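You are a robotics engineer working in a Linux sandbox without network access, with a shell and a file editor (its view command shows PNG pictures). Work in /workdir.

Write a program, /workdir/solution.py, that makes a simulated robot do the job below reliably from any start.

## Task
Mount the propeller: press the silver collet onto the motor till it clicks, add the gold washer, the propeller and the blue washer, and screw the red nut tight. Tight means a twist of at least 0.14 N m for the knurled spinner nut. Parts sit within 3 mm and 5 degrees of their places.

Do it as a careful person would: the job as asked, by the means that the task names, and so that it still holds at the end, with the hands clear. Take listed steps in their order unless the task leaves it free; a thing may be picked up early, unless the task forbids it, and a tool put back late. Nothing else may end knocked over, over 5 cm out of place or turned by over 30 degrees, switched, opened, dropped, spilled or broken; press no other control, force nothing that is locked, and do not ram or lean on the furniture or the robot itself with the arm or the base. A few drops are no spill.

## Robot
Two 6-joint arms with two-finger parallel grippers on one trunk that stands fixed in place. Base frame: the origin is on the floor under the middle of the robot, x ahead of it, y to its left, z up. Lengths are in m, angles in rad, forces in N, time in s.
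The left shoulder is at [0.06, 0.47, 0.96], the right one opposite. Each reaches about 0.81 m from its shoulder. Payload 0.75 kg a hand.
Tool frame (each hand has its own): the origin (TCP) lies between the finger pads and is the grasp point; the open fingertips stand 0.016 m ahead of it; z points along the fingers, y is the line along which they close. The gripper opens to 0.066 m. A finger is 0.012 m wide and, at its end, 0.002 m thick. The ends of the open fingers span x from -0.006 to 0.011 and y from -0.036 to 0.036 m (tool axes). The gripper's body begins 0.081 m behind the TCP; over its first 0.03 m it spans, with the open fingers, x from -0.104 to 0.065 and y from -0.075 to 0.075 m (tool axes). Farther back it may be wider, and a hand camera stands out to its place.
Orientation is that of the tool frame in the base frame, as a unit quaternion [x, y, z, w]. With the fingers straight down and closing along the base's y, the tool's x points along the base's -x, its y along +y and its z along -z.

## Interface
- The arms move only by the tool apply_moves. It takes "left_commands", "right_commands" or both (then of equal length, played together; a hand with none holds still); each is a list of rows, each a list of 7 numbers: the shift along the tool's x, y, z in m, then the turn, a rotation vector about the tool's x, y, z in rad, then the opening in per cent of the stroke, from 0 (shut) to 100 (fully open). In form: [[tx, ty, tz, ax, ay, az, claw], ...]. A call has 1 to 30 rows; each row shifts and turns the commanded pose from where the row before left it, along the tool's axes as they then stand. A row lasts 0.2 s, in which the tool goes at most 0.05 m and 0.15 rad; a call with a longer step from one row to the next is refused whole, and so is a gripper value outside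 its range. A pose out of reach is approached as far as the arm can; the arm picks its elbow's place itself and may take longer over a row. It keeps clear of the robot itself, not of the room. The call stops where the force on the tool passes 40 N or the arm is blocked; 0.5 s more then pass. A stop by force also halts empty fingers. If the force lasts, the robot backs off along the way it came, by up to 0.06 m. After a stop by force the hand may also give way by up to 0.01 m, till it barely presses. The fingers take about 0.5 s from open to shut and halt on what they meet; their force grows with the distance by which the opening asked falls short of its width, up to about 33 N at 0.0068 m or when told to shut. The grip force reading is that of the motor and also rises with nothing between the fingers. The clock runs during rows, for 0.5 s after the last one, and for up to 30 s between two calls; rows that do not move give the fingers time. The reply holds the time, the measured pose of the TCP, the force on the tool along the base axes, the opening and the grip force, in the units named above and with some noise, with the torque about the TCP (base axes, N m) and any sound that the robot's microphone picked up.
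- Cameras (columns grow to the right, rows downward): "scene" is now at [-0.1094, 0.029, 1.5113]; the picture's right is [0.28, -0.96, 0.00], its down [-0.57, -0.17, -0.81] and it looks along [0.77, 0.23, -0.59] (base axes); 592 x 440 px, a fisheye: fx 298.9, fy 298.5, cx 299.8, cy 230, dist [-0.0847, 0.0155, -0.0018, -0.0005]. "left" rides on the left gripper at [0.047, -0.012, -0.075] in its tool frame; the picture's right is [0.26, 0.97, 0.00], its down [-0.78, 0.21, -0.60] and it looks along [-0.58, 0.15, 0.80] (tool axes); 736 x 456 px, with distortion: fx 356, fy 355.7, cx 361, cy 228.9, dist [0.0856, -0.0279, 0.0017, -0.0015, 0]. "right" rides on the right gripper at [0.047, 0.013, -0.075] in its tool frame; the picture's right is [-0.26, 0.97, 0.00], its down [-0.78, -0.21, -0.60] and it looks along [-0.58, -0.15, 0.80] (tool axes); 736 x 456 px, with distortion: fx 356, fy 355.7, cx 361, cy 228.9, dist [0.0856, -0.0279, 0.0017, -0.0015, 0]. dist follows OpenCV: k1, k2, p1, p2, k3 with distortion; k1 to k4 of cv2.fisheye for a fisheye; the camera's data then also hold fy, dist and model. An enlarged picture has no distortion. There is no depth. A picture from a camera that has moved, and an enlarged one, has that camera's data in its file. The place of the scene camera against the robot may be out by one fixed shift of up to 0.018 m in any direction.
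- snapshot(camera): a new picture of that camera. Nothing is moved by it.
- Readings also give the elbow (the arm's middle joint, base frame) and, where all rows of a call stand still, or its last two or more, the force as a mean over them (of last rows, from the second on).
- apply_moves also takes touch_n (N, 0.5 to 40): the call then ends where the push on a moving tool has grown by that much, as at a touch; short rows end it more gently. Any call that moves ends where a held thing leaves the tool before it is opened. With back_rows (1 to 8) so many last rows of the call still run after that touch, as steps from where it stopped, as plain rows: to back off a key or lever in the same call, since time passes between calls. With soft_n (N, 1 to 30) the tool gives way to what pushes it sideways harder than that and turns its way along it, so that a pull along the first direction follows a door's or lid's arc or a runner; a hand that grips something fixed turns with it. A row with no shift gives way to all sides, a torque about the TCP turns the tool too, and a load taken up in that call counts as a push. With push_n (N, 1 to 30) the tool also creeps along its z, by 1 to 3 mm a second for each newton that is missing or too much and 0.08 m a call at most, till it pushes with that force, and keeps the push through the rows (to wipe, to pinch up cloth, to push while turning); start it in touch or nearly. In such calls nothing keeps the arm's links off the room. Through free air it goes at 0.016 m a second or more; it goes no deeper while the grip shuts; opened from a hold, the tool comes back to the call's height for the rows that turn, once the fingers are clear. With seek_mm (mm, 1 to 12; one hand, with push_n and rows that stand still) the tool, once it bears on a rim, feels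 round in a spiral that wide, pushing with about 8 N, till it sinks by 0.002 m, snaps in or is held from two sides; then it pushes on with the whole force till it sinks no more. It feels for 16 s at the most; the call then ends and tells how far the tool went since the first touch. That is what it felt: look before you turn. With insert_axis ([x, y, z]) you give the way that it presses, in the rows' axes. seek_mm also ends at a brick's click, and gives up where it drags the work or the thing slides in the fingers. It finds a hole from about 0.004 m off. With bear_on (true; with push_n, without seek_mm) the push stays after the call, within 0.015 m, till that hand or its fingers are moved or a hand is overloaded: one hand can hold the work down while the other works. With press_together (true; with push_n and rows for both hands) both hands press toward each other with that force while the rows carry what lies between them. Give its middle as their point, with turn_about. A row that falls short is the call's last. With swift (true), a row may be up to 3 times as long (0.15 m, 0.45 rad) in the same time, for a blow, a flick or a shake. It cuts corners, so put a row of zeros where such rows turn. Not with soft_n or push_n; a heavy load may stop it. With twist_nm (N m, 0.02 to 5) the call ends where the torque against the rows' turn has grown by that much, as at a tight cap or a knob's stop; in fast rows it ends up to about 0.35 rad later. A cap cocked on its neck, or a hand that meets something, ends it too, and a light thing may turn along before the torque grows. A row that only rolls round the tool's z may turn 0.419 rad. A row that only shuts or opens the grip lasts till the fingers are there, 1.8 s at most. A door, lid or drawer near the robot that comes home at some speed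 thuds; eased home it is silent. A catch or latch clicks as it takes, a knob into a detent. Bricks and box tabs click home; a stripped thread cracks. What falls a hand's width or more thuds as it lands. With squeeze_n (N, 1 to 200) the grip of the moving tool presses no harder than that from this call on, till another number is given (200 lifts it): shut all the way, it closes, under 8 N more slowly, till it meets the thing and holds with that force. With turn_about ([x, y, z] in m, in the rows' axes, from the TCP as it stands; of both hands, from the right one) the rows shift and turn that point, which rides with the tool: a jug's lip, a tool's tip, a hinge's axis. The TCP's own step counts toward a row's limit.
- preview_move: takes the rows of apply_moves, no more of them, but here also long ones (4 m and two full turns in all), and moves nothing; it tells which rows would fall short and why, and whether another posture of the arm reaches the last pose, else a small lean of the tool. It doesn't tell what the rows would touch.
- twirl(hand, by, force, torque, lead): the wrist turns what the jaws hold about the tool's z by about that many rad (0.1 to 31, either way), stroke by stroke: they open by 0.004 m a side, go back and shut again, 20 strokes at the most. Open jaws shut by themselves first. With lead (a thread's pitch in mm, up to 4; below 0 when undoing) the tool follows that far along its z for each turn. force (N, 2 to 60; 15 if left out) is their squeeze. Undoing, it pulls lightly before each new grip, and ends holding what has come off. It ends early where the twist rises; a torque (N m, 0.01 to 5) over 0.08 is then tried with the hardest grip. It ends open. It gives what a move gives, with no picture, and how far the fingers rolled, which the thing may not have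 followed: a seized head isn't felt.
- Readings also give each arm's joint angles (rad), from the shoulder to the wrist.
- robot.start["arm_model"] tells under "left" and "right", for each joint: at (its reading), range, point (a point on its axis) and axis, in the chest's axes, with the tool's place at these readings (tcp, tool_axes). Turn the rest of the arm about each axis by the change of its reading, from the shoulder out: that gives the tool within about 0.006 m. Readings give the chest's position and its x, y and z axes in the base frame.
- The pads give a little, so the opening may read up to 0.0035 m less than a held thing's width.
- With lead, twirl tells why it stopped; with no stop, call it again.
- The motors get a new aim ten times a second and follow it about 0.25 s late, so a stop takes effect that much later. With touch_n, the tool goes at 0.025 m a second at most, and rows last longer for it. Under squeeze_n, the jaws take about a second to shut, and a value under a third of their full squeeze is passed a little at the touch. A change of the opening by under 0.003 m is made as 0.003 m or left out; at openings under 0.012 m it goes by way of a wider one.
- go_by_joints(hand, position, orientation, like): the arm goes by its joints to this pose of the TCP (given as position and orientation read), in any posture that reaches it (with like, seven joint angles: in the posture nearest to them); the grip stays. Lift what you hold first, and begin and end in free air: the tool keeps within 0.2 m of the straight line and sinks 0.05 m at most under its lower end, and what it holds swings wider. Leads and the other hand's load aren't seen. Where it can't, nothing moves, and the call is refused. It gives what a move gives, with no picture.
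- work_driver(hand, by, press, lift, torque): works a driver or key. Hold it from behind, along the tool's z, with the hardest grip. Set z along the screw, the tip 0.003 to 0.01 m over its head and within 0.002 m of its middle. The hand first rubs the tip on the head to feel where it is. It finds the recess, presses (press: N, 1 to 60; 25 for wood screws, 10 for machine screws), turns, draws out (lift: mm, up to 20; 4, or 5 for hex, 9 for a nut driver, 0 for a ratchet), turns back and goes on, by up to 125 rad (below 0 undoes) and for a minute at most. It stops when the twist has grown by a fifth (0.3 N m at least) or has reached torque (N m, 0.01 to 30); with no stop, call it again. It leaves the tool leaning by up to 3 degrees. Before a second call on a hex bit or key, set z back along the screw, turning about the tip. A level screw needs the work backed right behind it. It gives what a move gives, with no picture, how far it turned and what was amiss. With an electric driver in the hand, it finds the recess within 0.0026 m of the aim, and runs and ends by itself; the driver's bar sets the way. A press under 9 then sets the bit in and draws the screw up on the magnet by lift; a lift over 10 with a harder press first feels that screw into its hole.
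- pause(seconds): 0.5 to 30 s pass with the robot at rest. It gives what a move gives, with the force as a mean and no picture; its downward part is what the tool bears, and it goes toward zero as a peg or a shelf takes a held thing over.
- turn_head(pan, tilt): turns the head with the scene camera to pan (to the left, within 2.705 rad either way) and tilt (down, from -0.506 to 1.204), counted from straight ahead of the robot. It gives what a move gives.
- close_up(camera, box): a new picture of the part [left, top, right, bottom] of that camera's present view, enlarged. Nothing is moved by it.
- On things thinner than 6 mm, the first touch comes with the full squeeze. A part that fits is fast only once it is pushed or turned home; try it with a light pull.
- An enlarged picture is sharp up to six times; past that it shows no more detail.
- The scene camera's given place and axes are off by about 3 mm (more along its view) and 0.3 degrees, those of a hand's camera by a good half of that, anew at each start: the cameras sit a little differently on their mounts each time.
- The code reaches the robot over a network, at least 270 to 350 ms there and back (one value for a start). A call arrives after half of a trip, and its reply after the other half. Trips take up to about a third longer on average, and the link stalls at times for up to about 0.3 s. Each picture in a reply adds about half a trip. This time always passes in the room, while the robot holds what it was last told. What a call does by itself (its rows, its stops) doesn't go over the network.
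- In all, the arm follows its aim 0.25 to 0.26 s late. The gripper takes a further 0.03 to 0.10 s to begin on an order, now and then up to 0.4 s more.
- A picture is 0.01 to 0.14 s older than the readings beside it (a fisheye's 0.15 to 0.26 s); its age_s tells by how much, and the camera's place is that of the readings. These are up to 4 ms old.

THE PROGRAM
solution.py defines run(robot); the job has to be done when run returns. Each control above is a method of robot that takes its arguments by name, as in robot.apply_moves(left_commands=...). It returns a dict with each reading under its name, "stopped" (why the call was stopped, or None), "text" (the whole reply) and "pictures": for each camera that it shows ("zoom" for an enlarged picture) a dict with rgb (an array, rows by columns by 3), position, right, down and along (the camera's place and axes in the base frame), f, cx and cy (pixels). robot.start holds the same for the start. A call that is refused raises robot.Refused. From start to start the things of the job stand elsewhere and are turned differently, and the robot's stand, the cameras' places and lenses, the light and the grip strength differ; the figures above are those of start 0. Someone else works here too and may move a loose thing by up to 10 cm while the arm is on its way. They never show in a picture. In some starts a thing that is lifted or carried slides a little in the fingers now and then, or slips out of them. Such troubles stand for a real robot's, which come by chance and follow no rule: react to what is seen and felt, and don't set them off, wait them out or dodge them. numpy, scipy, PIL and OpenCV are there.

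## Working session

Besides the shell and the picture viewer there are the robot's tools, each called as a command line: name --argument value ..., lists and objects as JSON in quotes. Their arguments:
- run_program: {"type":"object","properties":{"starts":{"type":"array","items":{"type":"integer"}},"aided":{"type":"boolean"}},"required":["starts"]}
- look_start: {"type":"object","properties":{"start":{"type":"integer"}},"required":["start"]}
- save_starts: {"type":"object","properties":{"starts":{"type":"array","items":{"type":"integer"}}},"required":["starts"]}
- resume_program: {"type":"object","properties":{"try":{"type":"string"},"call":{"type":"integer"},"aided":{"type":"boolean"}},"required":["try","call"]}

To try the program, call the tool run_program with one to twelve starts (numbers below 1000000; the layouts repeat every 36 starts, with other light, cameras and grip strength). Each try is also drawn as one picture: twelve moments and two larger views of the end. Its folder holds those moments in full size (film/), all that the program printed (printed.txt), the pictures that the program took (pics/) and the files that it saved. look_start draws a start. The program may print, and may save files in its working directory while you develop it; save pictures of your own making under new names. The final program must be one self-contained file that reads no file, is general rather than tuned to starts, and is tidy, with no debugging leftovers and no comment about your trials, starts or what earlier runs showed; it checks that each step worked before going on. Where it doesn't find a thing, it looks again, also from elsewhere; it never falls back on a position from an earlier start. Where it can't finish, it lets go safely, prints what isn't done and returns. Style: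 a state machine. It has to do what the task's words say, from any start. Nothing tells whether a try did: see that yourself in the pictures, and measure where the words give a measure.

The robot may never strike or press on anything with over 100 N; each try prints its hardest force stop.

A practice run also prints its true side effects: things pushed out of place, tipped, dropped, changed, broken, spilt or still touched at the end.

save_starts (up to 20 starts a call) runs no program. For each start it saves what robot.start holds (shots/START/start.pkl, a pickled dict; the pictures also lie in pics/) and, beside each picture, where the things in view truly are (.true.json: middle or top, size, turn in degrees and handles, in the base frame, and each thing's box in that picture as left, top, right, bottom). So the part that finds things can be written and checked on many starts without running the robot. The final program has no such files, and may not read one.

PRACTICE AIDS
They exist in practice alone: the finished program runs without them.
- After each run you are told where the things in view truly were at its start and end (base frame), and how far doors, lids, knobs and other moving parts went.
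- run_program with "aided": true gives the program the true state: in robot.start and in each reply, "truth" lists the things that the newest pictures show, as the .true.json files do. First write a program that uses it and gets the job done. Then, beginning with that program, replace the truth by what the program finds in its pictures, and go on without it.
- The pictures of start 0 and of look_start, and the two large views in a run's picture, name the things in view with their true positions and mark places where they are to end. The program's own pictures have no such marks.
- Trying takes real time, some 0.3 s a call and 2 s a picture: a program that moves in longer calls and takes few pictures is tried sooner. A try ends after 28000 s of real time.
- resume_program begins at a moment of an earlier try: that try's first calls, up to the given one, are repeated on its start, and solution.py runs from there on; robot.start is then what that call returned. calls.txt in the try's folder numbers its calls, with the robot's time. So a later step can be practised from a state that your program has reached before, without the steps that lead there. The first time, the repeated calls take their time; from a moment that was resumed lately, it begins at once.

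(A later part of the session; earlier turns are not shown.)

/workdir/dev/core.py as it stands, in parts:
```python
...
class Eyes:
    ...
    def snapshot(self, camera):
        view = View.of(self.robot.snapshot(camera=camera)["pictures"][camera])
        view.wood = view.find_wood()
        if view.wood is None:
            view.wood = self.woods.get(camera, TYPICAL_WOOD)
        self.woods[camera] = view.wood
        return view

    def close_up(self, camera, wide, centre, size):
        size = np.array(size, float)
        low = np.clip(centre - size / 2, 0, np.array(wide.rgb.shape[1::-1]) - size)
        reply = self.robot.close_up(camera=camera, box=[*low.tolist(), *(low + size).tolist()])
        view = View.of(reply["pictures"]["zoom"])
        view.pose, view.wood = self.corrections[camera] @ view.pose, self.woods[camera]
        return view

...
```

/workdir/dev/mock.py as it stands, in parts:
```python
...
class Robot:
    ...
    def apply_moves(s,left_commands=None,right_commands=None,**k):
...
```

```bash
cd /workdir && cat src/65_room.py src/60_eyes.py; cat dev/rig.py dev/stub.py; ls runs | tail -30
```

```text
# ---------------------------------------------------------------- what is in the way

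def box(low, high, step):
    """Points on the top and the sides of a box whose corners are given in mm."""
    points = grid(*(np.linspace(a, b, int((b - a) / step) + 2) for a, b in zip(low, high)))
    return points[(points == high).any(1) | (points[:, :2] == low[:2]).any(1)] * MM


STAND = np.vstack([
    box((-42, -55, 6), (42, 55, 7), 6), box((-20, -20, 12), (20, 20, 60), 6),
    box((20, -20, 12), (38, 20, 50), 7), box((-6, -33, 12), (6, -22, 85), 6),
    box((-3, -41, 74), (3, -33, 80), 6), MOTOR.surface(6 * MM)[0],
    *(box((x - 8, y - 8, 49), (x + 8, y + 8, 56), 8) for x in (-22, 22) for y in (-22, 22))])
PEGS = grid([-27, 27], [-27, 27])
BLOCK = np.vstack([box((-52, -52, 8), (52, 52, 9), 6),
                   *(box((x - 3, y - 3, 12), (x + 3, y + 3, 25), 6) for x, y in PEGS)])
BLADES = np.array([(side * x, y * half, 6 + side * y * rise)
                   for x, half, rise in zip(range(16, 128, 5), np.interp(range(16, 128, 5), (16, 60, 126), (5, 12, 4)),
                                            np.interp(range(16, 128, 5), (16, 60, 126), (3, 4, 1)))
                   for side in (-1, 1) for y in (-1, 0, 1)]) * MM
# Further back on the bench stand other things: from so far behind the motor, up to so high.
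CLUTTER = ((0.13, 0.04), (0.2, 0.1), (0.28, 0.3))


def bulk(shape):
    """Points all over a part."""
    return np.vstack([shape.skin[0], BLADES]) if shape is PROPELLER else shape.skin[0]


def find_block(top, washer):
    """The peg block's pose, given that this washer sits on one of its pegs; else None."""
    poses = (frame((*washer[:2, 3], BENCH_Z)) @ spin(2, np.arange(0, 360, 2) * DEG)
             @ frame((*PEGS[0] * MM, 0)))
    edge = box((-1000, -1000, 0), (1000, 1000, 0), 200)
    edge = edge[np.abs(edge).max(1) == 1]
    dark = np.maximum(top.colour("grey"), top.colour("black"))
    inside, outside = ([look_up(top, dark, apply(pose, edge * half + 10 * MM * UP)).mean()
                        for pose in poses] for half in (48 * MM, 60 * MM))
    scores = np.subtract(inside, outside)
    return poses[scores.argmax()] if scores.max() > 0.3 else None


class Room:
    """The things on the bench as points, and how well a hand keeps clear of them."""

    BODY_MARGIN = 5 * MM

    def __init__(self, motor, block, things):
        clouds = [apply(motor, STAND), *(apply(pose, bulk(shape)) for shape, pose in things)]
        if block is not None:
            clouds.append(apply(block, BLOCK))
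        self.points, self.motor = np.vstack(clouds), motor[:3, 3]

    def above_bench(self, tools, opening):
        """How far the hand, at each of these poses, stays above the bench and its clutter.
        The fingertips need less room than the body, as they may brush the bench."""
        axes, origins = tools[..., :3, :3], tools[..., :3, 3:]
        tips = (axes @ (FINGERTIPS * (1, opening, 1)).T + origins)[..., 2, :] - BENCH_Z
        tips = np.minimum(3 * tips, tips + 3 * MM)
        x, _, z = np.moveaxis(axes @ BODY_CORNERS.T + origins, -2, 0)
        body = z - BENCH_Z
        for behind, height in CLUTTER:
            body = np.minimum(body, np.maximum(self.motor[0] + behind - x, z - BENCH_Z - height))
        return np.minimum(tips.min(-1), body.min(-1) - self.BODY_MARGIN)

    def clearance(self, arm, angles, shut, opened, load=None):
        """The least gap round the arm, and round the points that it carries, at each posture."""
        tools = arm.model.tool(angles)
        elbows, wrists, _ = links(arm.shoulder, angles + arm.model.errors[:6])
        gaps = self.above_bench(tools, opened)
        for k, (tool, elbow, wrist) in enumerate(zip(tools, elbows, wrists)):
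            local = in_frames(tool, self.points)
            high = self.points[self.points[:, 2] > min(wrist[2], elbow[2]) - 0.1] - wrist
            along = np.clip(high @ (elbow - wrist) / FOREARM ** 2, 0, 1)
            gaps[k] = min(gaps[k], finger_gap(local, shut, opened).min(),
                          body_gap(local).min() - self.BODY_MARGIN,
                          norm(high - along[:, None] * (elbow - wrist)).min(initial=1) - 0.055)
            if load is not None:
                gaps[k] = min(gaps[k], cdist(local[::2], load).min(), apply(tool, load)[:, 2].min() - BENCH_Z)
        return gaps

    def route(self, arm, goal, load=None):
        """Waypoints to the goal, with the arm raised on the way as far as is needed."""
        ends = np.array([arm.angles, goal])
        width = max(arm.width, arm.opening)
        wanted = np.minimum(self.clearance(arm, ends, 0, width, load) - 2 * MM, 30 * MM)
        best = (-np.inf, None)
        for rise in np.arange(0.0, 0.7, 0.06):
            heights = forward(arm.shoulder, ends)[:, 2, 3]
            rises = np.maximum(rise - (heights - heights.min()) / 0.5, 0)
            raised = ends - rises[:, None] * np.eye(6)[1]
            count = 2 * arm.rows_for(*raised, 1.0) + 2
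            gaps = self.clearance(arm, np.linspace(*raised, count), 0, width, load)
            needed = np.minimum(30 * MM, np.minimum(wanted[0] + 0.1 * np.linspace(0, 1, count) + rises[0],
                                                    wanted[1] + 0.1 * np.linspace(1, 0, count) + rises[1]))
            waypoints = [*raised[rises > 0.01], goal]
            if (gaps >= needed).all():
                return waypoints
            best = max(best, (gaps.min(), waypoints), key=lambda entry: entry[0])
        return best[1]


# ---------------------------------------------------------------- looking

class Eyes:
    """Takes pictures and gives them their true camera poses."""

    TILE = 98

    def __init__(self, robot):
        self.robot = robot
        robot.turn_head(pan=0.1, tilt=0.85)
        robot.pause(seconds=0.5)
        self.woods, self.corrections = {}, {"scene": np.eye(4)}
        self.wide = self.snapshot("scene")
        self.map = None

    def snapshot(self, camera):
        view = View.of(self.robot.snapshot(camera=camera)["pictures"][camera])
        view.wood = view.find_wood()
        if view.wood is None:
            view.wood = self.woods.get(camera, TYPICAL_WOOD)
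        self.woods[camera] = view.wood
        return view

    def close_up(self, camera, wide, centre, size):
        size = np.array(size, float)
        low = np.clip(centre - size / 2, 0, np.array(wide.rgb.shape[1::-1]) - size)
        reply = self.robot.close_up(camera=camera, box=[*low.tolist(), *(low + size).tolist()])
        view = View.of(reply["pictures"]["zoom"])
        view.pose, view.wood = self.corrections[camera] @ view.pose, self.woods[camera]
        return view

    def survey(self):
        """Map the bench anew with the head camera."""
        pixels = self.wide.project(grid([0.22, 0.45, 0.72], [-0.45, 0.05, 0.58], [BENCH_Z]))
        low, high = pixels.min(0) + self.TILE / 2, pixels.max(0) - self.TILE / 2
        centres = grid(np.linspace(low[0], high[0], 4), np.linspace(low[1], high[1], 2))
        tiles = [self.close_up("scene", self.wide, c, (self.TILE, self.TILE)) for c in centres]
        woods = [w for w in (tile.find_wood() for tile in tiles) if w is not None]
        if woods:
            self.woods["scene"] = np.median(woods, 0)
        for tile in tiles:
            tile.wood = self.woods["scene"]
        self.map = BenchMap(tiles)

    def correct_head(self, step):
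        self.corrections["scene"] = nudged(self.map.camera, step) @ inverse(self.map.camera)
        for view in (self.wide, *self.map.tiles):
            view.pose = self.corrections["scene"] @ view.pose
        self.map = BenchMap(self.map.tiles)

    def from_head(self, point, arm=None):
        """An enlarged picture of the point; the given arm's hand may be in the way."""
        view = self.close_up("scene", self.wide, self.wide.project(point), (self.TILE, self.TILE))
        view.hand = arm and (arm.pose, arm.width)
        return view

    def around_hand(self, arm):
        """A picture of the hand camera.  If it shows enough bench, the arm's model learns from it."""
        view = self.snapshot(arm.side)
        read = view.pose
        arm.angles = solve(arm.shoulder, read @ inverse(arm.model.mount))
        view.pose = arm.model.camera(arm.angles)
        view.placed = bool(self.map.place(view, False) or self.map.place(view, True))
        if view.placed:
            arm.model.learn(arm.angles, view.pose)
        self.corrections[arm.side] = view.pose @ inverse(read)
        view.hand = (arm.pose, arm.width)
        return view

    def from_hand(self, arm, point, breadth=0.11):
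        """An enlarged picture of the point, about so wide there."""
        wide = self.around_hand(arm)
        size = np.clip(breadth / wide.pixel_size(point), 150, 600)
        view = self.close_up(arm.side, wide, wide.project(point), (size, 0.62 * size))
        view.hand, view.placed = wide.hand, wide.placed
        return view
"""dev instrumentation: traces, overlays, checkpoints"""
import os; os.environ['OMP_NUM_THREADS']=os.environ['OPENBLAS_NUM_THREADS']='1'
import sys; sys.path.insert(0,'/workdir/dev'); sys.path.insert(0,'/workdir')
import core, pickle, time, copyreg, io, resource, wrap as W
from core import *
from dbg import overlay
np.set_printoptions(precision=1,suppress=True,linewidth=200)
S6=np.array([1e3]*3+[57.3]*3)
NAMES={'collet':COLLET,'drive washer':GOLD,'propeller':PROPELLER,'prop washer':BLUE,'knurled spinner nut':NUT}
SH={s.name:s for s in (*ORDER,MOTOR)}
G={'robot':None,'job':None,'k':0,'depth':0,'pics':True,'truth':{}}
class P(pickle.Pickler):
    def persistent_id(s,o):
        if isinstance(o,Shape): return o.name
        if o is G['robot']: return 'robot'
    def reducer_override(s,o):
        if isinstance(o,View): o.maps={}
        return NotImplemented
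class U(pickle.Unpickler):
    def persistent_load(s,i): return G['robot'] if i=='robot' else SH[i]
def restore(path): return U(open(path,'rb')).load()
def desc(shape,pose):
    m=apply(pose,shape.middle); a=pose[:3,2]
    return f"{m[0]*1e3:.1f} {m[1]*1e3:.1f} {(m[2]-BENCH_Z)*1e3:.1f} tilt {np.arccos(np.clip(a[2],-1,1))/DEG:.1f}@{np.arctan2(a[1],a[0])/DEG:.0f}"
def tr(shape):
    for n,t in truth(G['robot'].last).items():
        if NAMES.get(n) is shape: c=np.array(t['centre'])*1e3; return f"T[{c[0]:.0f} {c[1]:.0f} {c[2]-860:.0f} t{t.get('tilt')} y{t.get('yaw',t.get('turn'))}]"
    return ''
def shot(tag,views,shape,poses,others):
    if not G['pics']: return ''
    ims=[overlay(v,[(shape,p) for p in poses],half=0.036,size=360,others=others) for v in views if v.contains(v.project(apply(poses[0],shape.middle)),0)][-2:]
    if ims: G['k']+=1; cv2.imwrite(f"f{G['k']:03d}_{tag}_{shape.name.split()[0]}.jpg",np.hstack(ims)); return f"f{G['k']:03d}"
    return ''
def unplaced(views): return '' if all(getattr(v,'placed',1) for v in views) else 'UNPLACED'
def FT(a): return f"F {np.array(a.reply[a.side+'_ft_force'])} Tq {np.round(a.reply[a.side+'_wrist_torque'],2).tolist()} w {a.width*1e3:.1f}"+(f" HEARD {a.reply['heard']}" if a.reply.get('heard') else '')
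def held():
    j=G['job']
    if j is None or j.grasp is None: return ''
    p=j.held_pose(); d=(p-j.motor)[:3,3]*1e3
    return f"| held {d} tilt {np.arccos(np.clip(p[2,2],-1,1))/DEG:.1f}" if norm(d[:2])<30 else ''
def patch():
    fit0,tri0,inf0,ax0=core.fit,core.triangulate,core.in_fingers,core.on_axis
    def fit(views,shape,pose,spread,others=(),**k):
        f=fit0(views,shape,pose,spread,others,**k); who=sys._getframe(1).f_code.co_name
        if who in('pick','take_stock'):
            print(f"   fit[{who}] {shape.name}: {desc(shape,f.pose)} sup {f.support:.2f} cov {f.coverage:.2f} col {f.colour:.2f} moved",difference(f.pose,pose)*S6,tr(shape),unplaced(views),shot(who,views,shape,[f.pose],others) if who=='pick' else '')
        return f
    def tri(views,shape,pose,motor,others):
        f=tri0(views,shape,pose,motor,others)
        print(f"   tri {shape.name}: {desc(shape,f.pose)} sc {f.score:.2f}",tr(shape),unplaced(views),shot('tri',views,shape,[f.pose],others))
        return f
    def inf(views,shape,pose,tool,others):
        f=inf0(views,shape,pose,tool,others); d=difference(inverse(tool)@f.pose,inverse(tool)@pose)*S6
        print(f"   in_fingers {shape.name}: {desc(shape,f.pose)} sup {f.support:.2f} cov {f.coverage:.2f} col {f.colour:.2f} moved(tool)",d,tr(shape),unplaced(views),shot('held',views,shape,[f.pose],others))
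        return f
    def ax(views,shape,seat,rise,others):
        f=ax0(views,shape,seat,rise,others)
        print(f"   on_axis {shape.name}: {desc(shape,f.pose)} sup {f.support:.2f} cov {f.coverage:.2f} col {f.colour:.2f} off seat",(f.pose-seat)[:3,3]*1e3,tr(shape),unplaced(views),shot('axis',views,shape,[f.pose],others))
        return f
    core.fit,core.triangulate,core.in_fingers,core.on_axis=fit,tri,inf,ax
    learn0=ArmModel.learn
    def learn(s,q,cam):
        d=difference(cam,s.camera(q))*S6; learn0(s,q,cam); print('   learn surprise',d,'rest',s.rest*S6)
    ArmModel.learn=learn
    def wrapm(name):
        f=getattr(Arm,name)
        def g(s,*a,**k):
            n=G['robot'].n; c=G['robot'].clock; r=f(s,*a,**k); R=G['robot']
            if name in('glide','settle'): print(f"   [{R.n}] {name} x{R.n-n} left",difference(a[0],s.pose)*S6,FT(s),held())
            elif name=='travel': print(f"   [{R.n}] travel {s.side} via {len(a[0])-1} q",np.round(a[0][-1],2).tolist(),'left',(a[0][-1]-s.angles)/DEG,f'w {s.width*1e3:.1f}',s.reply.get('heard',''))
            elif name=='grip': print(f"   [{R.n}] grip {a[0]*1e3:.0f}",FT(s),'ff',s.reply[s.side+'_finger_force'])
            elif name=='push': print(f"   [{R.n}] push {a[0]}",FT(s),held())
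            else: print(f"   [{R.n}] seek {R.clock-c:.0f}s",FT(s),held())
            return r
        setattr(Arm,name,g)
    for n in('glide','settle','travel','grip','push','seek'): wrapm(n)
    m0=Wrench.move
    def move(s,nut,end):
        m0(s,nut,end); a=s.arm; o=(apply(a.pose,PINCH)-apply(nut@s.grasp,PINCH))*1e3
        print(f"   [{G['robot'].n}] {'turn' if a.opening==0 else 'open'} {end/DEG:.0f} off",o,f"M {s.torque():.2f} fr {s.friction:.2f} w {a.width*1e3:.1f}",tr(NUT),a.reply.get('heard',''))
    Wrench.move=move
    step0=Job.step
    def step(s,state):
        r=G['robot']; G['job']=s
        print(f"== {state.name} {s.part.name if s.part else ''} call {r.n} clock {r.clock:.0f} cpu {time.process_time():.0f} rss {resource.getrusage(0).ru_maxrss>>10}")
        if state.name in G.get('save',()): P(open(f'ck_{r.n}_{state.name}.pkl','wb')).dump(s)
        nxt=step0(s,state)
        if state.name=='CHOOSE' and s.plan.arm: p=s.plan; print(f"   plan {s.part.name} cost {p.cost:.1f} {p.arm.side} h {p.grip.height*1e3:.1f} lean {p.grip.lean/DEG:.0f} sh {p.grip.shallow*1e3:.1f}",'' if p.relay is None else 'relay '+desc(s.part,p.relay))
        if state.name=='CALIBRATE' and s.motor is not None: print('   motor',s.motor[:3,3]*1e3)
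        if state.name=='REACH' and s.wrench: w=s.wrench; print(f"   wrench {w.arm.side} sweep {w.sweep/DEG:.0f} lean {angle_between(w.grasp[:3,2],-UP)/DEG:.0f}")
        return nxt
    Job.step=step
def truth(r):
    T=r.get('truth'); T=T['things'] if isinstance(T,dict) else T
    return {t['name']:t for t in T or []}
def launch(robot,main=None,save=()):
    def go(r):
        G['robot']=r; G['save']=save; patch()
        (main or core.run)(r)
        print('END clock',r.clock,'cpu',time.process_time())
    W.launch(robot,go)
import sys; sys.path.insert(0,'/workdir/dev')
import rig
def run(robot):
    rig.launch(robot, save=('CHOOSE','SEAT','REACH','TIGHTEN'))
022_start199
022_start200
022_start201
022_start202
022_start203
023_start203
024_start204
024_start205
024_start206
024_start207
024_start208
024_start209
024_start210
024_start211
024_start212
024_start213
024_start214
024_start215
025_start216
025_start217
025_start218
025_start219
025_start220
025_start221
025_start222
025_start223
025_start224
025_start225
025_start226
025_start227
```

```bash
cd /workdir && ls runs/025_start225 runs/025_start225/film; cat runs/025_start225/printed.txt; sed -n 255,268p runs/025_start225/calls.txt | cut -c1-900
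```

```text
runs/025_start225:
calls.txt
film
film.png
pics
printed.txt
solution.py

runs/025_start225/film:
00_0s.png
01_44s.png
02_76s.png
03_147s.png
04_199s.png
05_290s.png
06_365s.png
07_530s.png
08_657s.png
09_913s.png
10_1100s.png
11_1273s.png
The silver collet is mounted.
The gold washer is mounted.
The propeller is mounted.
The blue washer is mounted.
PICK was interrupted: stopped in row 7 (right hand): the held thing left the tool; the commanded pose is now the measured one
SWEEP was interrupted: the arm fell short
Not mounted: red nut
255 627.7 s close_up
256 630.0 s apply_moves
257 630.3 s snapshot
258 631.3 s close_up
259 633.1 s apply_moves
260 635.2 s apply_moves
261 636.5 s apply_moves
262 637.7 s apply_moves
263 639.0 s apply_moves
264 641.7 s apply_moves
265 643.0 s apply_moves
266 644.1 s go_by_joints
267 646.5 s apply_moves
268 653.5 s apply_moves
```

```bash
cd /workdir && for d in runs/0{19,20,21,22,24,25}_*; do n=$(cat $d/printed.txt $d/out.txt 2>/dev/null | grep -c -i "slip"); [ "$n" != 0 ] && echo "$d $n"; done; cat runs/025_start218/printed.txt runs/025_start219/printed.txt runs/025_start222/printed.txt; cat dev/wrap.py
```

```text
runs/025_start219 1
The silver collet is mounted.
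PICK was interrupted: stopped in row 9 (left hand): the held thing left the tool; the commanded pose is now the measured one
The gold washer is mounted.
The propeller is mounted.
The blue washer is mounted.
ALIGN was interrupted: stopped in row 28 (right hand): the held thing left the tool; the commanded pose is now the measured one
Not mounted: red nut
The silver collet is mounted.
The gold washer is mounted.
PICK was interrupted: stopped in row 9 (left hand): the held thing left the tool; the commanded pose is now the measured one
The propeller is mounted.
The blue washer is mounted.
ALIGN was interrupted: stopped in row 7 (left hand): the held thing left the tool; the commanded pose is now the measured one
ALIGN was interrupted: the part has slipped out
The nut withstands a twist of 0.26 N m.
The red nut is mounted.
The silver collet is mounted.
The gold washer is mounted.
The propeller is mounted.
The blue washer is mounted.
PICK was interrupted: stopped in row 9 (left hand): the held thing left the tool; the commanded pose is now the measured one
PICK was interrupted: stopped in row 8 (left hand): the held thing left the tool; the commanded pose is now the measured one
The nut withstands a twist of 0.28 N m.
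The red nut is mounted.
"""logging proxy round the robot"""
import pickle,cv2,numpy as np,contextlib,sys,os,traceback,time
class Proxy:
    def __init__(s,robot):
        s._r=robot; s.Refused=robot.Refused; s.start=robot.start; s._f=open('calls.pkl','wb'); s.n=0; s._put('start',{},robot.start); s.last=robot.start; s.clock=0
    def _put(s,name,kw,r):
        r=dict(r)
        if r.get('pictures'): r['pictures']={k:dict(p,rgb=cv2.imencode('.png',p['rgb'])[1]) for k,p in r['pictures'].items()}
        pickle.dump((name,kw,r),s._f); s._f.flush()
    def __getattr__(s,name):
        def call(**kw):
            s.n+=1
            try: r=getattr(s._r,name)(**kw)
            except s.Refused as e: s._put(name,kw,{'refused':str(e)}); print('REFUSED',name,e); raise
            s._put(name,kw,r); s.last=r; s.clock=r.get('clock',s.clock)
            if r.get('stopped'): print(f'   [{s.n}] STOP',r['stopped'])
            return r
        return call
def calls(path):
    f=open(path,'rb')
    while True:
        try: name,kw,r=pickle.load(f)
        except EOFError: return
        for p in (r.get('pictures') or {}).values(): p['rgb']=cv2.imdecode(p['rgb'],cv2.IMREAD_UNCHANGED)
        yield name,kw,r
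def launch(robot,main):
    cv2.setNumThreads(1)
    with open('out.txt','w',buffering=1) as f, contextlib.redirect_stdout(f):
        try: main(Proxy(robot))
        except Exception: traceback.print_exc(file=f); raise
```

```bash
cd /workdir && cat > solution.py <<'EOF'
import numpy as np, cv2
from scipy.spatial.transform import Rotation as R
def run(robot):
    s=robot.start
    def show(tag,r):
        print(tag,r['right_position'],r['right_gripper_width'],r['right_finger_force'],r['right_ft_force'],r.get('stopped'),r.get('heard'),[ (t['name'],t['centre'],t.get('tilt')) for t in ((r.get('truth') or {}).get('things',[]) if isinstance(r.get('truth'),dict) else (r.get('truth') or [])) if 'nut' in t['name']])
    def pic(tag):
        r=robot.close_up(camera='right',box=[230,150,530,336]); cv2.imwrite(f'x_{tag}.png',r['pictures']['zoom']['rgb'][...,::-1]); show('pic '+tag,r)
    show('start',s); print(s['right_orientation'])
    M=R.from_quat(s['right_orientation']).as_matrix(); print(M.round(2))
    pic('0')
    r=robot.apply_moves(right_commands=[[0,0,0,0,0,0,0]],squeeze_n=200); show('grip',r); pic('1')
    up=M.T@np.array([0,0,0.006])
    for k in range(8):
        r=robot.apply_moves(right_commands=[[*up,0,0,0,0]]); show(f'lift{k}',r); pic(f'l{k}')
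        if r['stopped']: break
EOF
```

```text
(no output)
```

resume_program --try "025_start225" --call 262 --aided true

```text
start 225: the program crashed; ended at 638 s after 1 calls; force stops 0; side effects: none; picture: runs/026_start225/film.png
truly, at the start (base frame, m): drive washer middle [0.482, -0.177, 0.867], turned -104.0 degrees; propeller middle [0.382, 0.189, 0.866], turned 91.0 degrees; prop washer middle [0.338, -0.207, 0.881], turned -80.0 degrees; collet middle [0.449, 0.073, 0.87], turned 65.0 degrees; knurled spinner nut middle [0.278, -0.053, 0.875], turned -81.0 degrees; peg block middle [0.36, -0.176, 0.872], turned -80.0 degrees; multimeter lead middle [0.565, 0.098, 0.868]; flight battery middle [0.59, -0.05, 0.876], turned -86.0 degrees; spare wing rib middle [0.55, 0.255, 0.862], turned -87.0 degrees; flight battery middle [0.566, -0.388, 0.876], turned -90.0 degrees; battery plug middle [0.566, -0.424, 0.894], turned -90.0 degrees; long black supply lead middle [0.604, -0.38, 0.863]
truly, at the end (base frame, m): drive washer middle [0.405, 0.005, 0.974], turned -96.0 degrees; propeller middle [0.405, 0.005, 0.987], turned 100.0 degrees; collet middle [0.405, 0.005, 0.986], turned 80.0 degrees; knurled spinner nut middle [0.278, -0.053, 0.875], turned -81.0 degrees; peg block middle [0.36, -0.174, 0.872], turned -81.0 degrees; flight battery middle [0.59, -0.05, 0.876], turned -86.0 degrees; multimeter lead middle [0.565, 0.098, 0.868]; multimeter plug middle [0.623, 0.04, 0.864], turned 21.0 degrees; flight battery middle [0.665, -0.05, 0.876], turned -90.0 degrees; spare wing rib middle [0.55, 0.255, 0.862], turned -87.0 degrees; flight battery middle [0.566, -0.388, 0.876], turned -90.0 degrees
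truly, parts that move: multimeter dial turns from -50 (shut) to 50 (open) degrees: -50 at the start, -50 to -50 on the way, -50 at the end; tweezers prong turns from 0 (shut) to 5 (open) degrees: -0 at the start, -0 to -0 on the way, -0 at the end
start [0.2712, -0.0427, 0.878] 0.0423 0.0 [0.6, 0.0, 0.6] None None [('knurled spinner nut', [0.278, -0.053, 0.875], 90)]
[0.731, -0.601, -0.235, -0.222]
[[ 0.17 -0.98 -0.08]
 [-0.77 -0.18  0.61]
 [-0.61 -0.04 -0.79]]
Traceback (most recent call last):
  File "solution.py", line 11, in run
    pic('0')
    ~~~^^^^^
  File "solution.py", line 8, in pic
    r=robot.close_up(camera='right',box=[230,150,530,336]); cv2.imwrite(f'x_{tag}.png',r['pictures']['zoom']['rgb'][...,::-1]); show('pic '+tag,r)
                                                                                                                                ~~~~^^^^^^^^^^^^^^
  File "solution.py", line 6, in show
    print(tag,r['right_position'],r['right_gripper_width'],r['right_finger_force'],r['right_ft_force'],r.get('stopped'),r.get('heard'),[ (t['name'],t['centre'],t.get('tilt')) for t in ((r.get('truth') or {}).get('things',[]) if isinstance(r.get('truth'),dict) else (r.get('truth') or [])) if 'nut' in t['name']])
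              ~^^^^^^^^^^^^^^^^^^
KeyError: 'right_position'
```

```bash
cd /workdir && sed -i "s/print(tag,r\['right_position'\],r\['right_gripper_width'\],r\['right_finger_force'\],r\['right_ft_force'\]/print(tag,r.get('right_position'),r.get('right_gripper_width'),r.get('right_finger_force'),r.get('right_ft_force')/" solution.py
```

```text
(no output)
```

resume_program --try "025_start225" --call 262 --aided true

```text
start 225: the program ran to its end; ended at 653 s after 19 calls; force stops 0; side effects: prop nut is still touched; picture: runs/027_start225/film.png
truly, at the start (base frame, m): drive washer middle [0.482, -0.177, 0.867], turned -104.0 degrees; propeller middle [0.382, 0.189, 0.866], turned 91.0 degrees; prop washer middle [0.338, -0.207, 0.881], turned -80.0 degrees; collet middle [0.449, 0.073, 0.87], turned 65.0 degrees; knurled spinner nut middle [0.278, -0.053, 0.875], turned -81.0 degrees; peg block middle [0.36, -0.176, 0.872], turned -80.0 degrees; multimeter lead middle [0.565, 0.098, 0.868]; flight battery middle [0.59, -0.05, 0.876], turned -86.0 degrees; spare wing rib middle [0.55, 0.255, 0.862], turned -87.0 degrees; flight battery middle [0.566, -0.388, 0.876], turned -90.0 degrees; battery plug middle [0.566, -0.424, 0.894], turned -90.0 degrees; long black supply lead middle [0.604, -0.38, 0.863]
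truly, at the end (base frame, m): drive washer middle [0.405, 0.005, 0.974], turned -96.0 degrees; propeller middle [0.405, 0.005, 0.987], turned 100.0 degrees; knurled spinner nut middle [0.272, -0.057, 0.906], turned 71.0 degrees; peg block middle [0.36, -0.174, 0.872], turned -81.0 degrees; flight battery middle [0.59, -0.05, 0.876], turned -86.0 degrees; multimeter lead middle [0.565, 0.098, 0.868]; flight battery middle [0.665, -0.05, 0.876], turned -90.0 degrees; spare wing rib middle [0.55, 0.255, 0.862], turned -87.0 degrees
start [0.2712, -0.0427, 0.878] 0.0423 0.0 [0.6, 0.0, 0.6] None None [('knurled spinner nut', [0.278, -0.053, 0.875], 90)]
[0.731, -0.601, -0.235, -0.222]
[[ 0.17 -0.98 -0.08]
 [-0.77 -0.18  0.61]
 [-0.61 -0.04 -0.79]]
pic 0 None None None None None None [('knurled spinner nut', [0.278, -0.053, 0.875], 90)]
grip [0.2708, -0.043, 0.8776] 0.029 27.7 [-0.6, -0.3, 3.8] None None [('knurled spinner nut', [0.278, -0.053, 0.875], 90)]
pic 1 None None None None None None [('knurled spinner nut', [0.278, -0.053, 0.875], 90)]
lift0 [0.2702, -0.0438, 0.8777] 0.029 28.2 [0.3, 2.8, 2.6] None None [('knurled spinner nut', [0.277, -0.054, 0.875], 89)]
pic l0 None None None None None None [('knurled spinner nut', [0.277, -0.054, 0.875], 89)]
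lift1 [0.2688, -0.0453, 0.8781] 0.029 28.2 [3.4, 3.4, -1.3] None None [('knurled spinner nut', [0.275, -0.055, 0.876], 89)]
pic l1 None None None None None None [('knurled spinner nut', [0.275, -0.055, 0.876], 89)]
lift2 [0.2668, -0.0471, 0.8801] 0.029 28.6 [-0.2, 0.8, -3.1] None None [('knurled spinner nut', [0.273, -0.057, 0.878], 89)]
pic l2 None None None None None None [('knurled spinner nut', [0.273, -0.057, 0.878], 89)]
lift3 [0.2665, -0.0475, 0.8852] 0.029 28.1 [-0.3, 0.5, -4.4] None None [('knurled spinner nut', [0.273, -0.058, 0.883], 89)]
pic l3 None None None None None None [('knurled spinner nut', [0.273, -0.058, 0.883], 89)]
lift4 [0.2671, -0.0466, 0.8908] 0.029 27.5 [0.0, 0.7, -3.3] None None [('knurled spinner nut', [0.273, -0.057, 0.889], 89)]
pic l4 None None None None None None [('knurled spinner nut', [0.273, -0.057, 0.889], 89)]
lift5 [0.2669, -0.0461, 0.8974] 0.029 28.2 [-0.7, 1.2, -3.5] None None [('knurled spinner nut', [0.273, -0.057, 0.895], 89)]
pic l5 None None None None None None [('knurled spinner nut', [0.273, -0.057, 0.895], 89)]
lift6 [0.267, -0.0462, 0.9026] 0.029 27.8 [0.3, 0.3, -3.4] None None [('knurled spinner nut', [0.273, -0.057, 0.9], 89)]
pic l6 None None None None None None [('knurled spinner nut', [0.273, -0.057, 0.9], 89)]
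lift7 [0.2664, -0.0467, 0.9077] 0.029 27.8 [0.5, 0.8, -4.6] None None [('knurled spinner nut', [0.272, -0.057, 0.905], 89)]
pic l7 None None None None None None [('knurled spinner nut', [0.272, -0.057, 0.906], 89)]
```

```bash
cd /workdir && python3 - <<'EOF'
import cv2,numpy as np
d='runs/027_start225/'
ims=[cv2.resize(cv2.imread(d+f'x_{t}.png'),(600,372)) for t in ('0','1','l3','l7')]
cv2.imwrite('v/a.png',np.vstack([np.hstack(ims[:2]),np.hstack(ims[2:])]))
EOF
cat > solution.py <<'EOF'
import numpy as np, cv2
from scipy.spatial.transform import Rotation as R
SQ=200
def run(robot):
    s=robot.start
    def show(tag,r):
        print(tag,r.get('clock'),r.get('right_position'),r.get('right_gripper_width'),r.get('right_finger_force'),r.get('stopped'),r.get('heard'),[ (t['centre'],t.get('tilt')) for t in ((r.get('truth') or {}).get('things',[]) if isinstance(r.get('truth'),dict) else (r.get('truth') or [])) if 'nut' in t['name']])
    def pic(tag):
        r=robot.snapshot(camera='right'); cv2.imwrite(f'x_{tag}.png',r['pictures']['right']['rgb'][...,::-1]); show('pic '+tag,r)
    M=R.from_quat(s['right_orientation']).as_matrix()
    r=robot.apply_moves(right_commands=[[0,0,0,0,0,0,0]],squeeze_n=SQ); show('grip',r)
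    up=M.T@np.array([0,0,0.006])
    r=robot.apply_moves(right_commands=[[*up,0,0,0,0]]*12); show(f'lift',r)
    for k in range(6): pic(f'l{k}')
EOF
```

```text
(no output)
```

View /workdir/v/a.png

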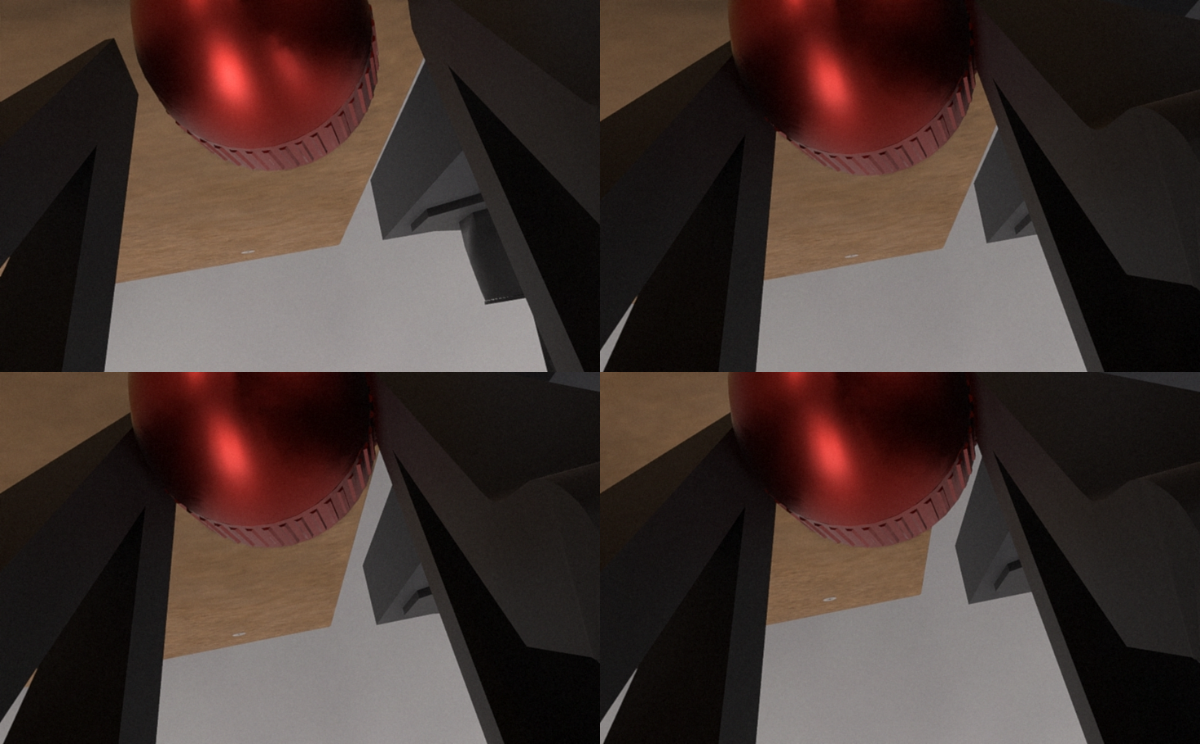

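resume_program --try "025_start225" --call 262 --aided true

```text
start 225: the program ran to its end; ended at 646 s after 8 calls; force stops 0; side effects: prop nut is still touched; picture: runs/028_start225/film.png
truly, at the start (base frame, m): drive washer middle [0.482, -0.177, 0.867], turned -104.0 degrees; propeller middle [0.382, 0.189, 0.866], turned 91.0 degrees; prop washer middle [0.338, -0.207, 0.881], turned -80.0 degrees; collet middle [0.449, 0.073, 0.87], turned 65.0 degrees; knurled spinner nut middle [0.278, -0.053, 0.875], turned -81.0 degrees; peg block middle [0.36, -0.176, 0.872], turned -80.0 degrees; multimeter lead middle [0.565, 0.098, 0.868]; flight battery middle [0.59, -0.05, 0.876], turned -86.0 degrees; spare wing rib middle [0.55, 0.255, 0.862], turned -87.0 degrees; flight battery middle [0.566, -0.388, 0.876], turned -90.0 degrees; battery plug middle [0.566, -0.424, 0.894], turned -90.0 degrees; long black supply lead middle [0.604, -0.38, 0.863]
truly, at the end (base frame, m): drive washer middle [0.405, 0.005, 0.974], turned -96.0 degrees; propeller middle [0.405, 0.005, 0.987], turned 100.0 degrees; knurled spinner nut middle [0.273, -0.055, 0.932], turned 95.0 degrees; peg block middle [0.36, -0.174, 0.872], turned -81.0 degrees; flight battery middle [0.59, -0.05, 0.876], turned -86.0 degrees; multimeter lead middle [0.565, 0.098, 0.868]; flight battery middle [0.665, -0.05, 0.876], turned -90.0 degrees; spare wing rib middle [0.55, 0.255, 0.862], turned -87.0 degrees
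grip 639.0 [0.2709, -0.0429, 0.8774] 0.029 28.5 None None [([0.278, -0.053, 0.875], 90)]
lift 642.3 [0.2676, -0.045, 0.933] 0.029 28.0 None None [([0.273, -0.056, 0.931], 88)]
pic l0 None None None None None None [([0.273, -0.056, 0.931], 88)]
pic l1 None None None None None None [([0.273, -0.056, 0.931], 88)]
pic l2 None None None None None None [([0.273, -0.056, 0.931], 88)]
pic l3 None None None None None None [([0.273, -0.056, 0.932], 88)]
pic l4 None None None None None None [([0.273, -0.056, 0.932], 88)]
pic l5 None None None None None None [([0.273, -0.055, 0.932], 88)]
```

```bash
cd /workdir && cat > solution.py <<'EOF'
import numpy as np, cv2
def run(robot):
    s=robot.start
    def show(tag,r):
        print(tag,r.get('clock'),r.get('right_position'),r.get('right_gripper_width'),r.get('right_finger_force'),r.get('stopped'),r.get('heard'),[ (t['centre'],t.get('tilt')) for t in ((r.get('truth') or {}).get('things',[]) if isinstance(r.get('truth'),dict) else (r.get('truth') or [])) if 'nut' in t['name']])
    def pic(tag,c='right'):
        r=robot.snapshot(camera=c); cv2.imwrite(f'x_{tag}.png',r['pictures'][c]['rgb'][...,::-1]); show('pic '+tag,r)
    show('start',s); print(s['text'])
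    for k in range(4): pic(f'l{k}'); pic(f's{k}','scene')
EOF
```

```text
(no output)
```

resume_program --try "025_start225" --call 264 --aided true

```text
start 225: the program ran to its end; ended at 646 s after 8 calls; force stops 0; side effects: none; picture: runs/029_start225/film.png
truly, at the start (base frame, m): drive washer middle [0.482, -0.177, 0.867], turned -104.0 degrees; propeller middle [0.382, 0.189, 0.866], turned 91.0 degrees; prop washer middle [0.338, -0.207, 0.881], turned -80.0 degrees; collet middle [0.449, 0.073, 0.87], turned 65.0 degrees; knurled spinner nut middle [0.278, -0.053, 0.875], turned -81.0 degrees; peg block middle [0.36, -0.176, 0.872], turned -80.0 degrees; multimeter lead middle [0.565, 0.098, 0.868]; flight battery middle [0.59, -0.05, 0.876], turned -86.0 degrees; spare wing rib middle [0.55, 0.255, 0.862], turned -87.0 degrees; flight battery middle [0.566, -0.388, 0.876], turned -90.0 degrees; battery plug middle [0.566, -0.424, 0.894], turned -90.0 degrees; long black supply lead middle [0.604, -0.38, 0.863]
truly, at the end (base frame, m): drive washer middle [0.405, 0.005, 0.974], turned -96.0 degrees; propeller middle [0.405, 0.005, 0.987], turned 100.0 degrees; collet middle [0.405, 0.005, 0.986], turned 80.0 degrees; knurled spinner nut middle [0.26, -0.05, 0.874], turned -159.0 degrees; peg block middle [0.36, -0.174, 0.872], turned -81.0 degrees; flight battery middle [0.59, -0.05, 0.876], turned -86.0 degrees; multimeter lead middle [0.565, 0.098, 0.868]; flight battery middle [0.665, -0.05, 0.876], turned -90.0 degrees; spare wing rib middle [0.55, 0.255, 0.862], turned -87.0 degrees
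start 641.8 [0.2707, -0.042, 0.9124] 0.0 22.0 stopped in row 8 (right hand): the held thing left the tool; the commanded pose is now the measured one None [([0.259, -0.05, 0.874], 105)]
clock: 641.8
left_position: [0.247, 0.5792, 1.1214]
left_orientation: [-0.003, 1.0, -0.001, 0.0]
left_ft_force: [0.0, -0.5, -0.2]
left_wrist_torque: [0.0, -0.02, 0.01]
left_gripper_width: 0.0339
left_finger_force: 0.1
left_joint angles: [-0.529, -0.447, 0.0, 1.799, 0.0, 1.791, -0.525]
left_elbow: [-0.0059, 0.4322, 1.2559]
right_position: [0.2707, -0.042, 0.9124]
right_orientation: [0.729, -0.606, -0.232, -0.219]
right_ft_force: [-0.2, -0.8, -0.7]
right_wrist_torque: [0.05, -0.1, -0.05]
right_gripper_width: 0.0
right_finger_force: 22.0
right_joint angles: [0.939, 0.248, 0.0, 1.904, 0.773, 0.635, -1.372]
right_elbow: [0.1369, -0.364, 1.2359]
right joints allow a turn about the tool's z of: [4.363, -1.571]
chest position: [-0.0002, -0.0, 0.9601]
chest axes: [[1.0, 0.0, 0.0], [0.0, 1.0, 0.0], [0.0, 0.0, 1.0]]
head pan, tilt: [0.099, 0.85]
stopped in row 8 (right hand): the held thing left the tool; the commanded pose is now the measured one
pic l0 None None None None None None [([0.264, -0.049, 0.874], 104)]
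pic s0 None None None None None None [([0.26, -0.05, 0.874], 104)]
pic l1 None None None None None None [([0.262, -0.049, 0.874], 104)]
pic s1 None None None None None None [([0.26, -0.05, 0.874], 104)]
pic l2 None None None None None None [([0.26, -0.05, 0.874], 104)]
pic s2 None None None None None None [([0.26, -0.05, 0.874], 104)]
pic l3 None None None None None None [([0.26, -0.05, 0.874], 104)]
pic s3 None None None None None None [([0.26, -0.05, 0.874], 104)]
```

```bash
cd /workdir && cat > solution.py <<'EOF'
import sys; sys.path.insert(0,'/workdir/dev')
from core import *
def run(robot):
    s=robot.start
    def show(tag,r):
        print(tag,r.get('clock'),r.get('right_position'),r.get('right_gripper_width'),r.get('right_finger_force'),r.get('stopped'),r.get('heard'),[ (t['centre'],t.get('tilt')) for t in ((r.get('truth') or {}).get('things',[]) if isinstance(r.get('truth'),dict) else (r.get('truth') or [])) if 'nut' in t['name']])
    show('start',s)
    M=Rotation.from_quat(s['right_orientation']).as_matrix()
    up=M.T@np.array([0,0,0.0057])
    r=robot.apply_moves(right_commands=[[*(up*3),0,0,0,0]]+[[*up,0,0,0,0]]*6+[[0]*7]); show(f'lift',r)
    r=robot.snapshot(camera='right'); show('pic',r)
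    for k in range(3):
        if r.get('stopped'): break
        r=robot.apply_moves(right_commands=[[*up*(1 if k%2==0 else -1),0,0,0,0]]*10); show(f'lift',r)
EOF
```

```text
(no output)
```

resume_program --try "025_start225" --call 263 --aided true

```text
start 225: the program ran to its end; ended at 651 s after 5 calls; force stops 0; side effects: prop nut is still touched; picture: runs/030_start225/film.png
truly, at the start (base frame, m): drive washer middle [0.482, -0.177, 0.867], turned -104.0 degrees; propeller middle [0.382, 0.189, 0.866], turned 91.0 degrees; prop washer middle [0.338, -0.207, 0.881], turned -80.0 degrees; collet middle [0.449, 0.073, 0.87], turned 65.0 degrees; knurled spinner nut middle [0.278, -0.053, 0.875], turned -81.0 degrees; peg block middle [0.36, -0.176, 0.872], turned -80.0 degrees; multimeter lead middle [0.565, 0.098, 0.868]; flight battery middle [0.59, -0.05, 0.876], turned -86.0 degrees; spare wing rib middle [0.55, 0.255, 0.862], turned -87.0 degrees; flight battery middle [0.566, -0.388, 0.876], turned -90.0 degrees; battery plug middle [0.566, -0.424, 0.894], turned -90.0 degrees; long black supply lead middle [0.604, -0.38, 0.863]
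truly, at the end (base frame, m): drive washer middle [0.405, 0.005, 0.974], turned -96.0 degrees; propeller middle [0.405, 0.005, 0.987], turned 100.0 degrees; collet middle [0.405, 0.005, 0.986], turned 80.0 degrees; knurled spinner nut middle [0.271, -0.056, 0.967], turned 90.0 degrees; peg block middle [0.36, -0.174, 0.872], turned -81.0 degrees; flight battery middle [0.59, -0.05, 0.876], turned -86.0 degrees; multimeter lead middle [0.565, 0.098, 0.868]; flight battery middle [0.665, -0.05, 0.876], turned -90.0 degrees; spare wing rib middle [0.55, 0.255, 0.862], turned -87.0 degrees
start 639.0 [0.2709, -0.0431, 0.8773] 0.029 28.2 None None [([0.278, -0.053, 0.875], 90)]
lift 641.5 [0.2675, -0.0456, 0.9133] 0.029 28.5 None None [([0.273, -0.057, 0.911], 88)]
pic None None None None None None [([0.273, -0.057, 0.911], 88)]
lift 644.9 [0.2665, -0.0441, 0.97] 0.029 27.5 None None [([0.271, -0.056, 0.968], 88)]
lift 647.8 [0.2685, -0.0419, 0.9294] 0.029 28.0 None None [([0.274, -0.053, 0.927], 89)]
lift 650.6 [0.2664, -0.0441, 0.969] 0.029 27.9 None None [([0.271, -0.056, 0.967], 88)]
```

```bash
cd /workdir && grep -H "left the tool" runs/0*/out.txt | grep STOP | cut -c1-140
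```

```text
runs/019_start145/out.txt:   [66] STOP stopped in row 23 (right hand): the held thing left the tool; the commanded pose is now the measured 
runs/019_start145/out.txt:   [98] STOP stopped in row 9 (right hand): the held thing left the tool; the commanded pose is now the measured o
runs/019_start147/out.txt:   [341] STOP stopped in row 9 (left hand): the held thing left the tool; the commanded pose is now the measured o
runs/019_start147/out.txt:   [353] STOP stopped in row 8 (left hand): the held thing left the tool; the commanded pose is now the measured o
runs/019_start147/out.txt:   [361] STOP stopped in row 30 (left hand): the held thing left the tool; the commanded pose is now the measured 
runs/019_start151/out.txt:   [355] STOP stopped in row 23 (left hand): the held thing left the tool; the commanded pose is now the measured 
runs/019_start151/out.txt:   [377] STOP stopped in row 30 (left hand): the held thing left the tool; the commanded pose is now the measured 
runs/019_start152/out.txt:   [311] STOP stopped in row 7 (right hand): the held thing left the tool; the commanded pose is now the measured 
runs/019_start152/out.txt:   [347] STOP stopped in row 9 (right hand): the held thing left the tool; the commanded pose is now the measured 
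runs/020_start181/out.txt:   [75] STOP stopped in row 7 (right hand): the held thing left the tool; the commanded pose is now the measured o
runs/020_start183/out.txt:   [317] STOP stopped in row 26 (left hand): the held thing left the tool; the commanded pose is now the measured 
runs/020_start183/out.txt:   [331] STOP stopped in row 26 (left hand): the held thing left the tool; the commanded pose is now the measured 
runs/020_start183/out.txt:   [403] STOP stopped in row 26 (left hand): the held thing left the tool; the commanded pose is now the measured 
runs/020_start183/out.txt:   [447] STOP stopped in row 26 (left hand): the held thing left the tool; the commanded pose is now the measured 
runs/020_start183/out.txt:   [475] STOP stopped in row 26 (left hand): the held thing left the tool; the commanded pose is now the measured 
runs/020_start184/out.txt:   [122] STOP stopped in row 10 (left hand): the held thing left the tool; the commanded pose is now the measured 
runs/020_start186/out.txt:   [210] STOP stopped in row 7 (right hand): the held thing left the tool; the commanded pose is now the measured 
runs/020_start187/out.txt:   [342] STOP stopped in row 26 (left hand): the held thing left the tool; the commanded pose is now the measured 
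runs/020_start187/out.txt:   [370] STOP stopped in row 26 (left hand): the held thing left the tool; the commanded pose is now the measured 
runs/020_start187/out.txt:   [461] STOP stopped in row 26 (left hand): the held thing left the tool; the commanded pose is now the measured 
runs/020_start190/out.txt:   [300] STOP stopped in row 4 (left hand): the held thing left the tool; the commanded pose is now the measured o
runs/020_start190/out.txt:   [314] STOP stopped in row 27 (left hand): the held thing left the tool; the commanded pose is now the measured 
runs/020_start190/out.txt:   [327] STOP stopped in row 26 (left hand): the held thing left the tool; the commanded pose is now the measured 
runs/020_start190/out.txt:   [340] STOP stopped in row 27 (left hand): the held thing left the tool; the commanded pose is now the measured 
runs/020_start190/out.txt:   [353] STOP stopped in row 26 (left hand): the held thing left the tool; the commanded pose is now the measured 
runs/020_start190/out.txt:   [366] STOP stopped in row 27 (left hand): the held thing left the tool; the commanded pose is now the measured 
runs/024_start204/out.txt:   [232] STOP stopped in row 9 (right hand): the held thing left the tool; the commanded pose is now the measured 
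```

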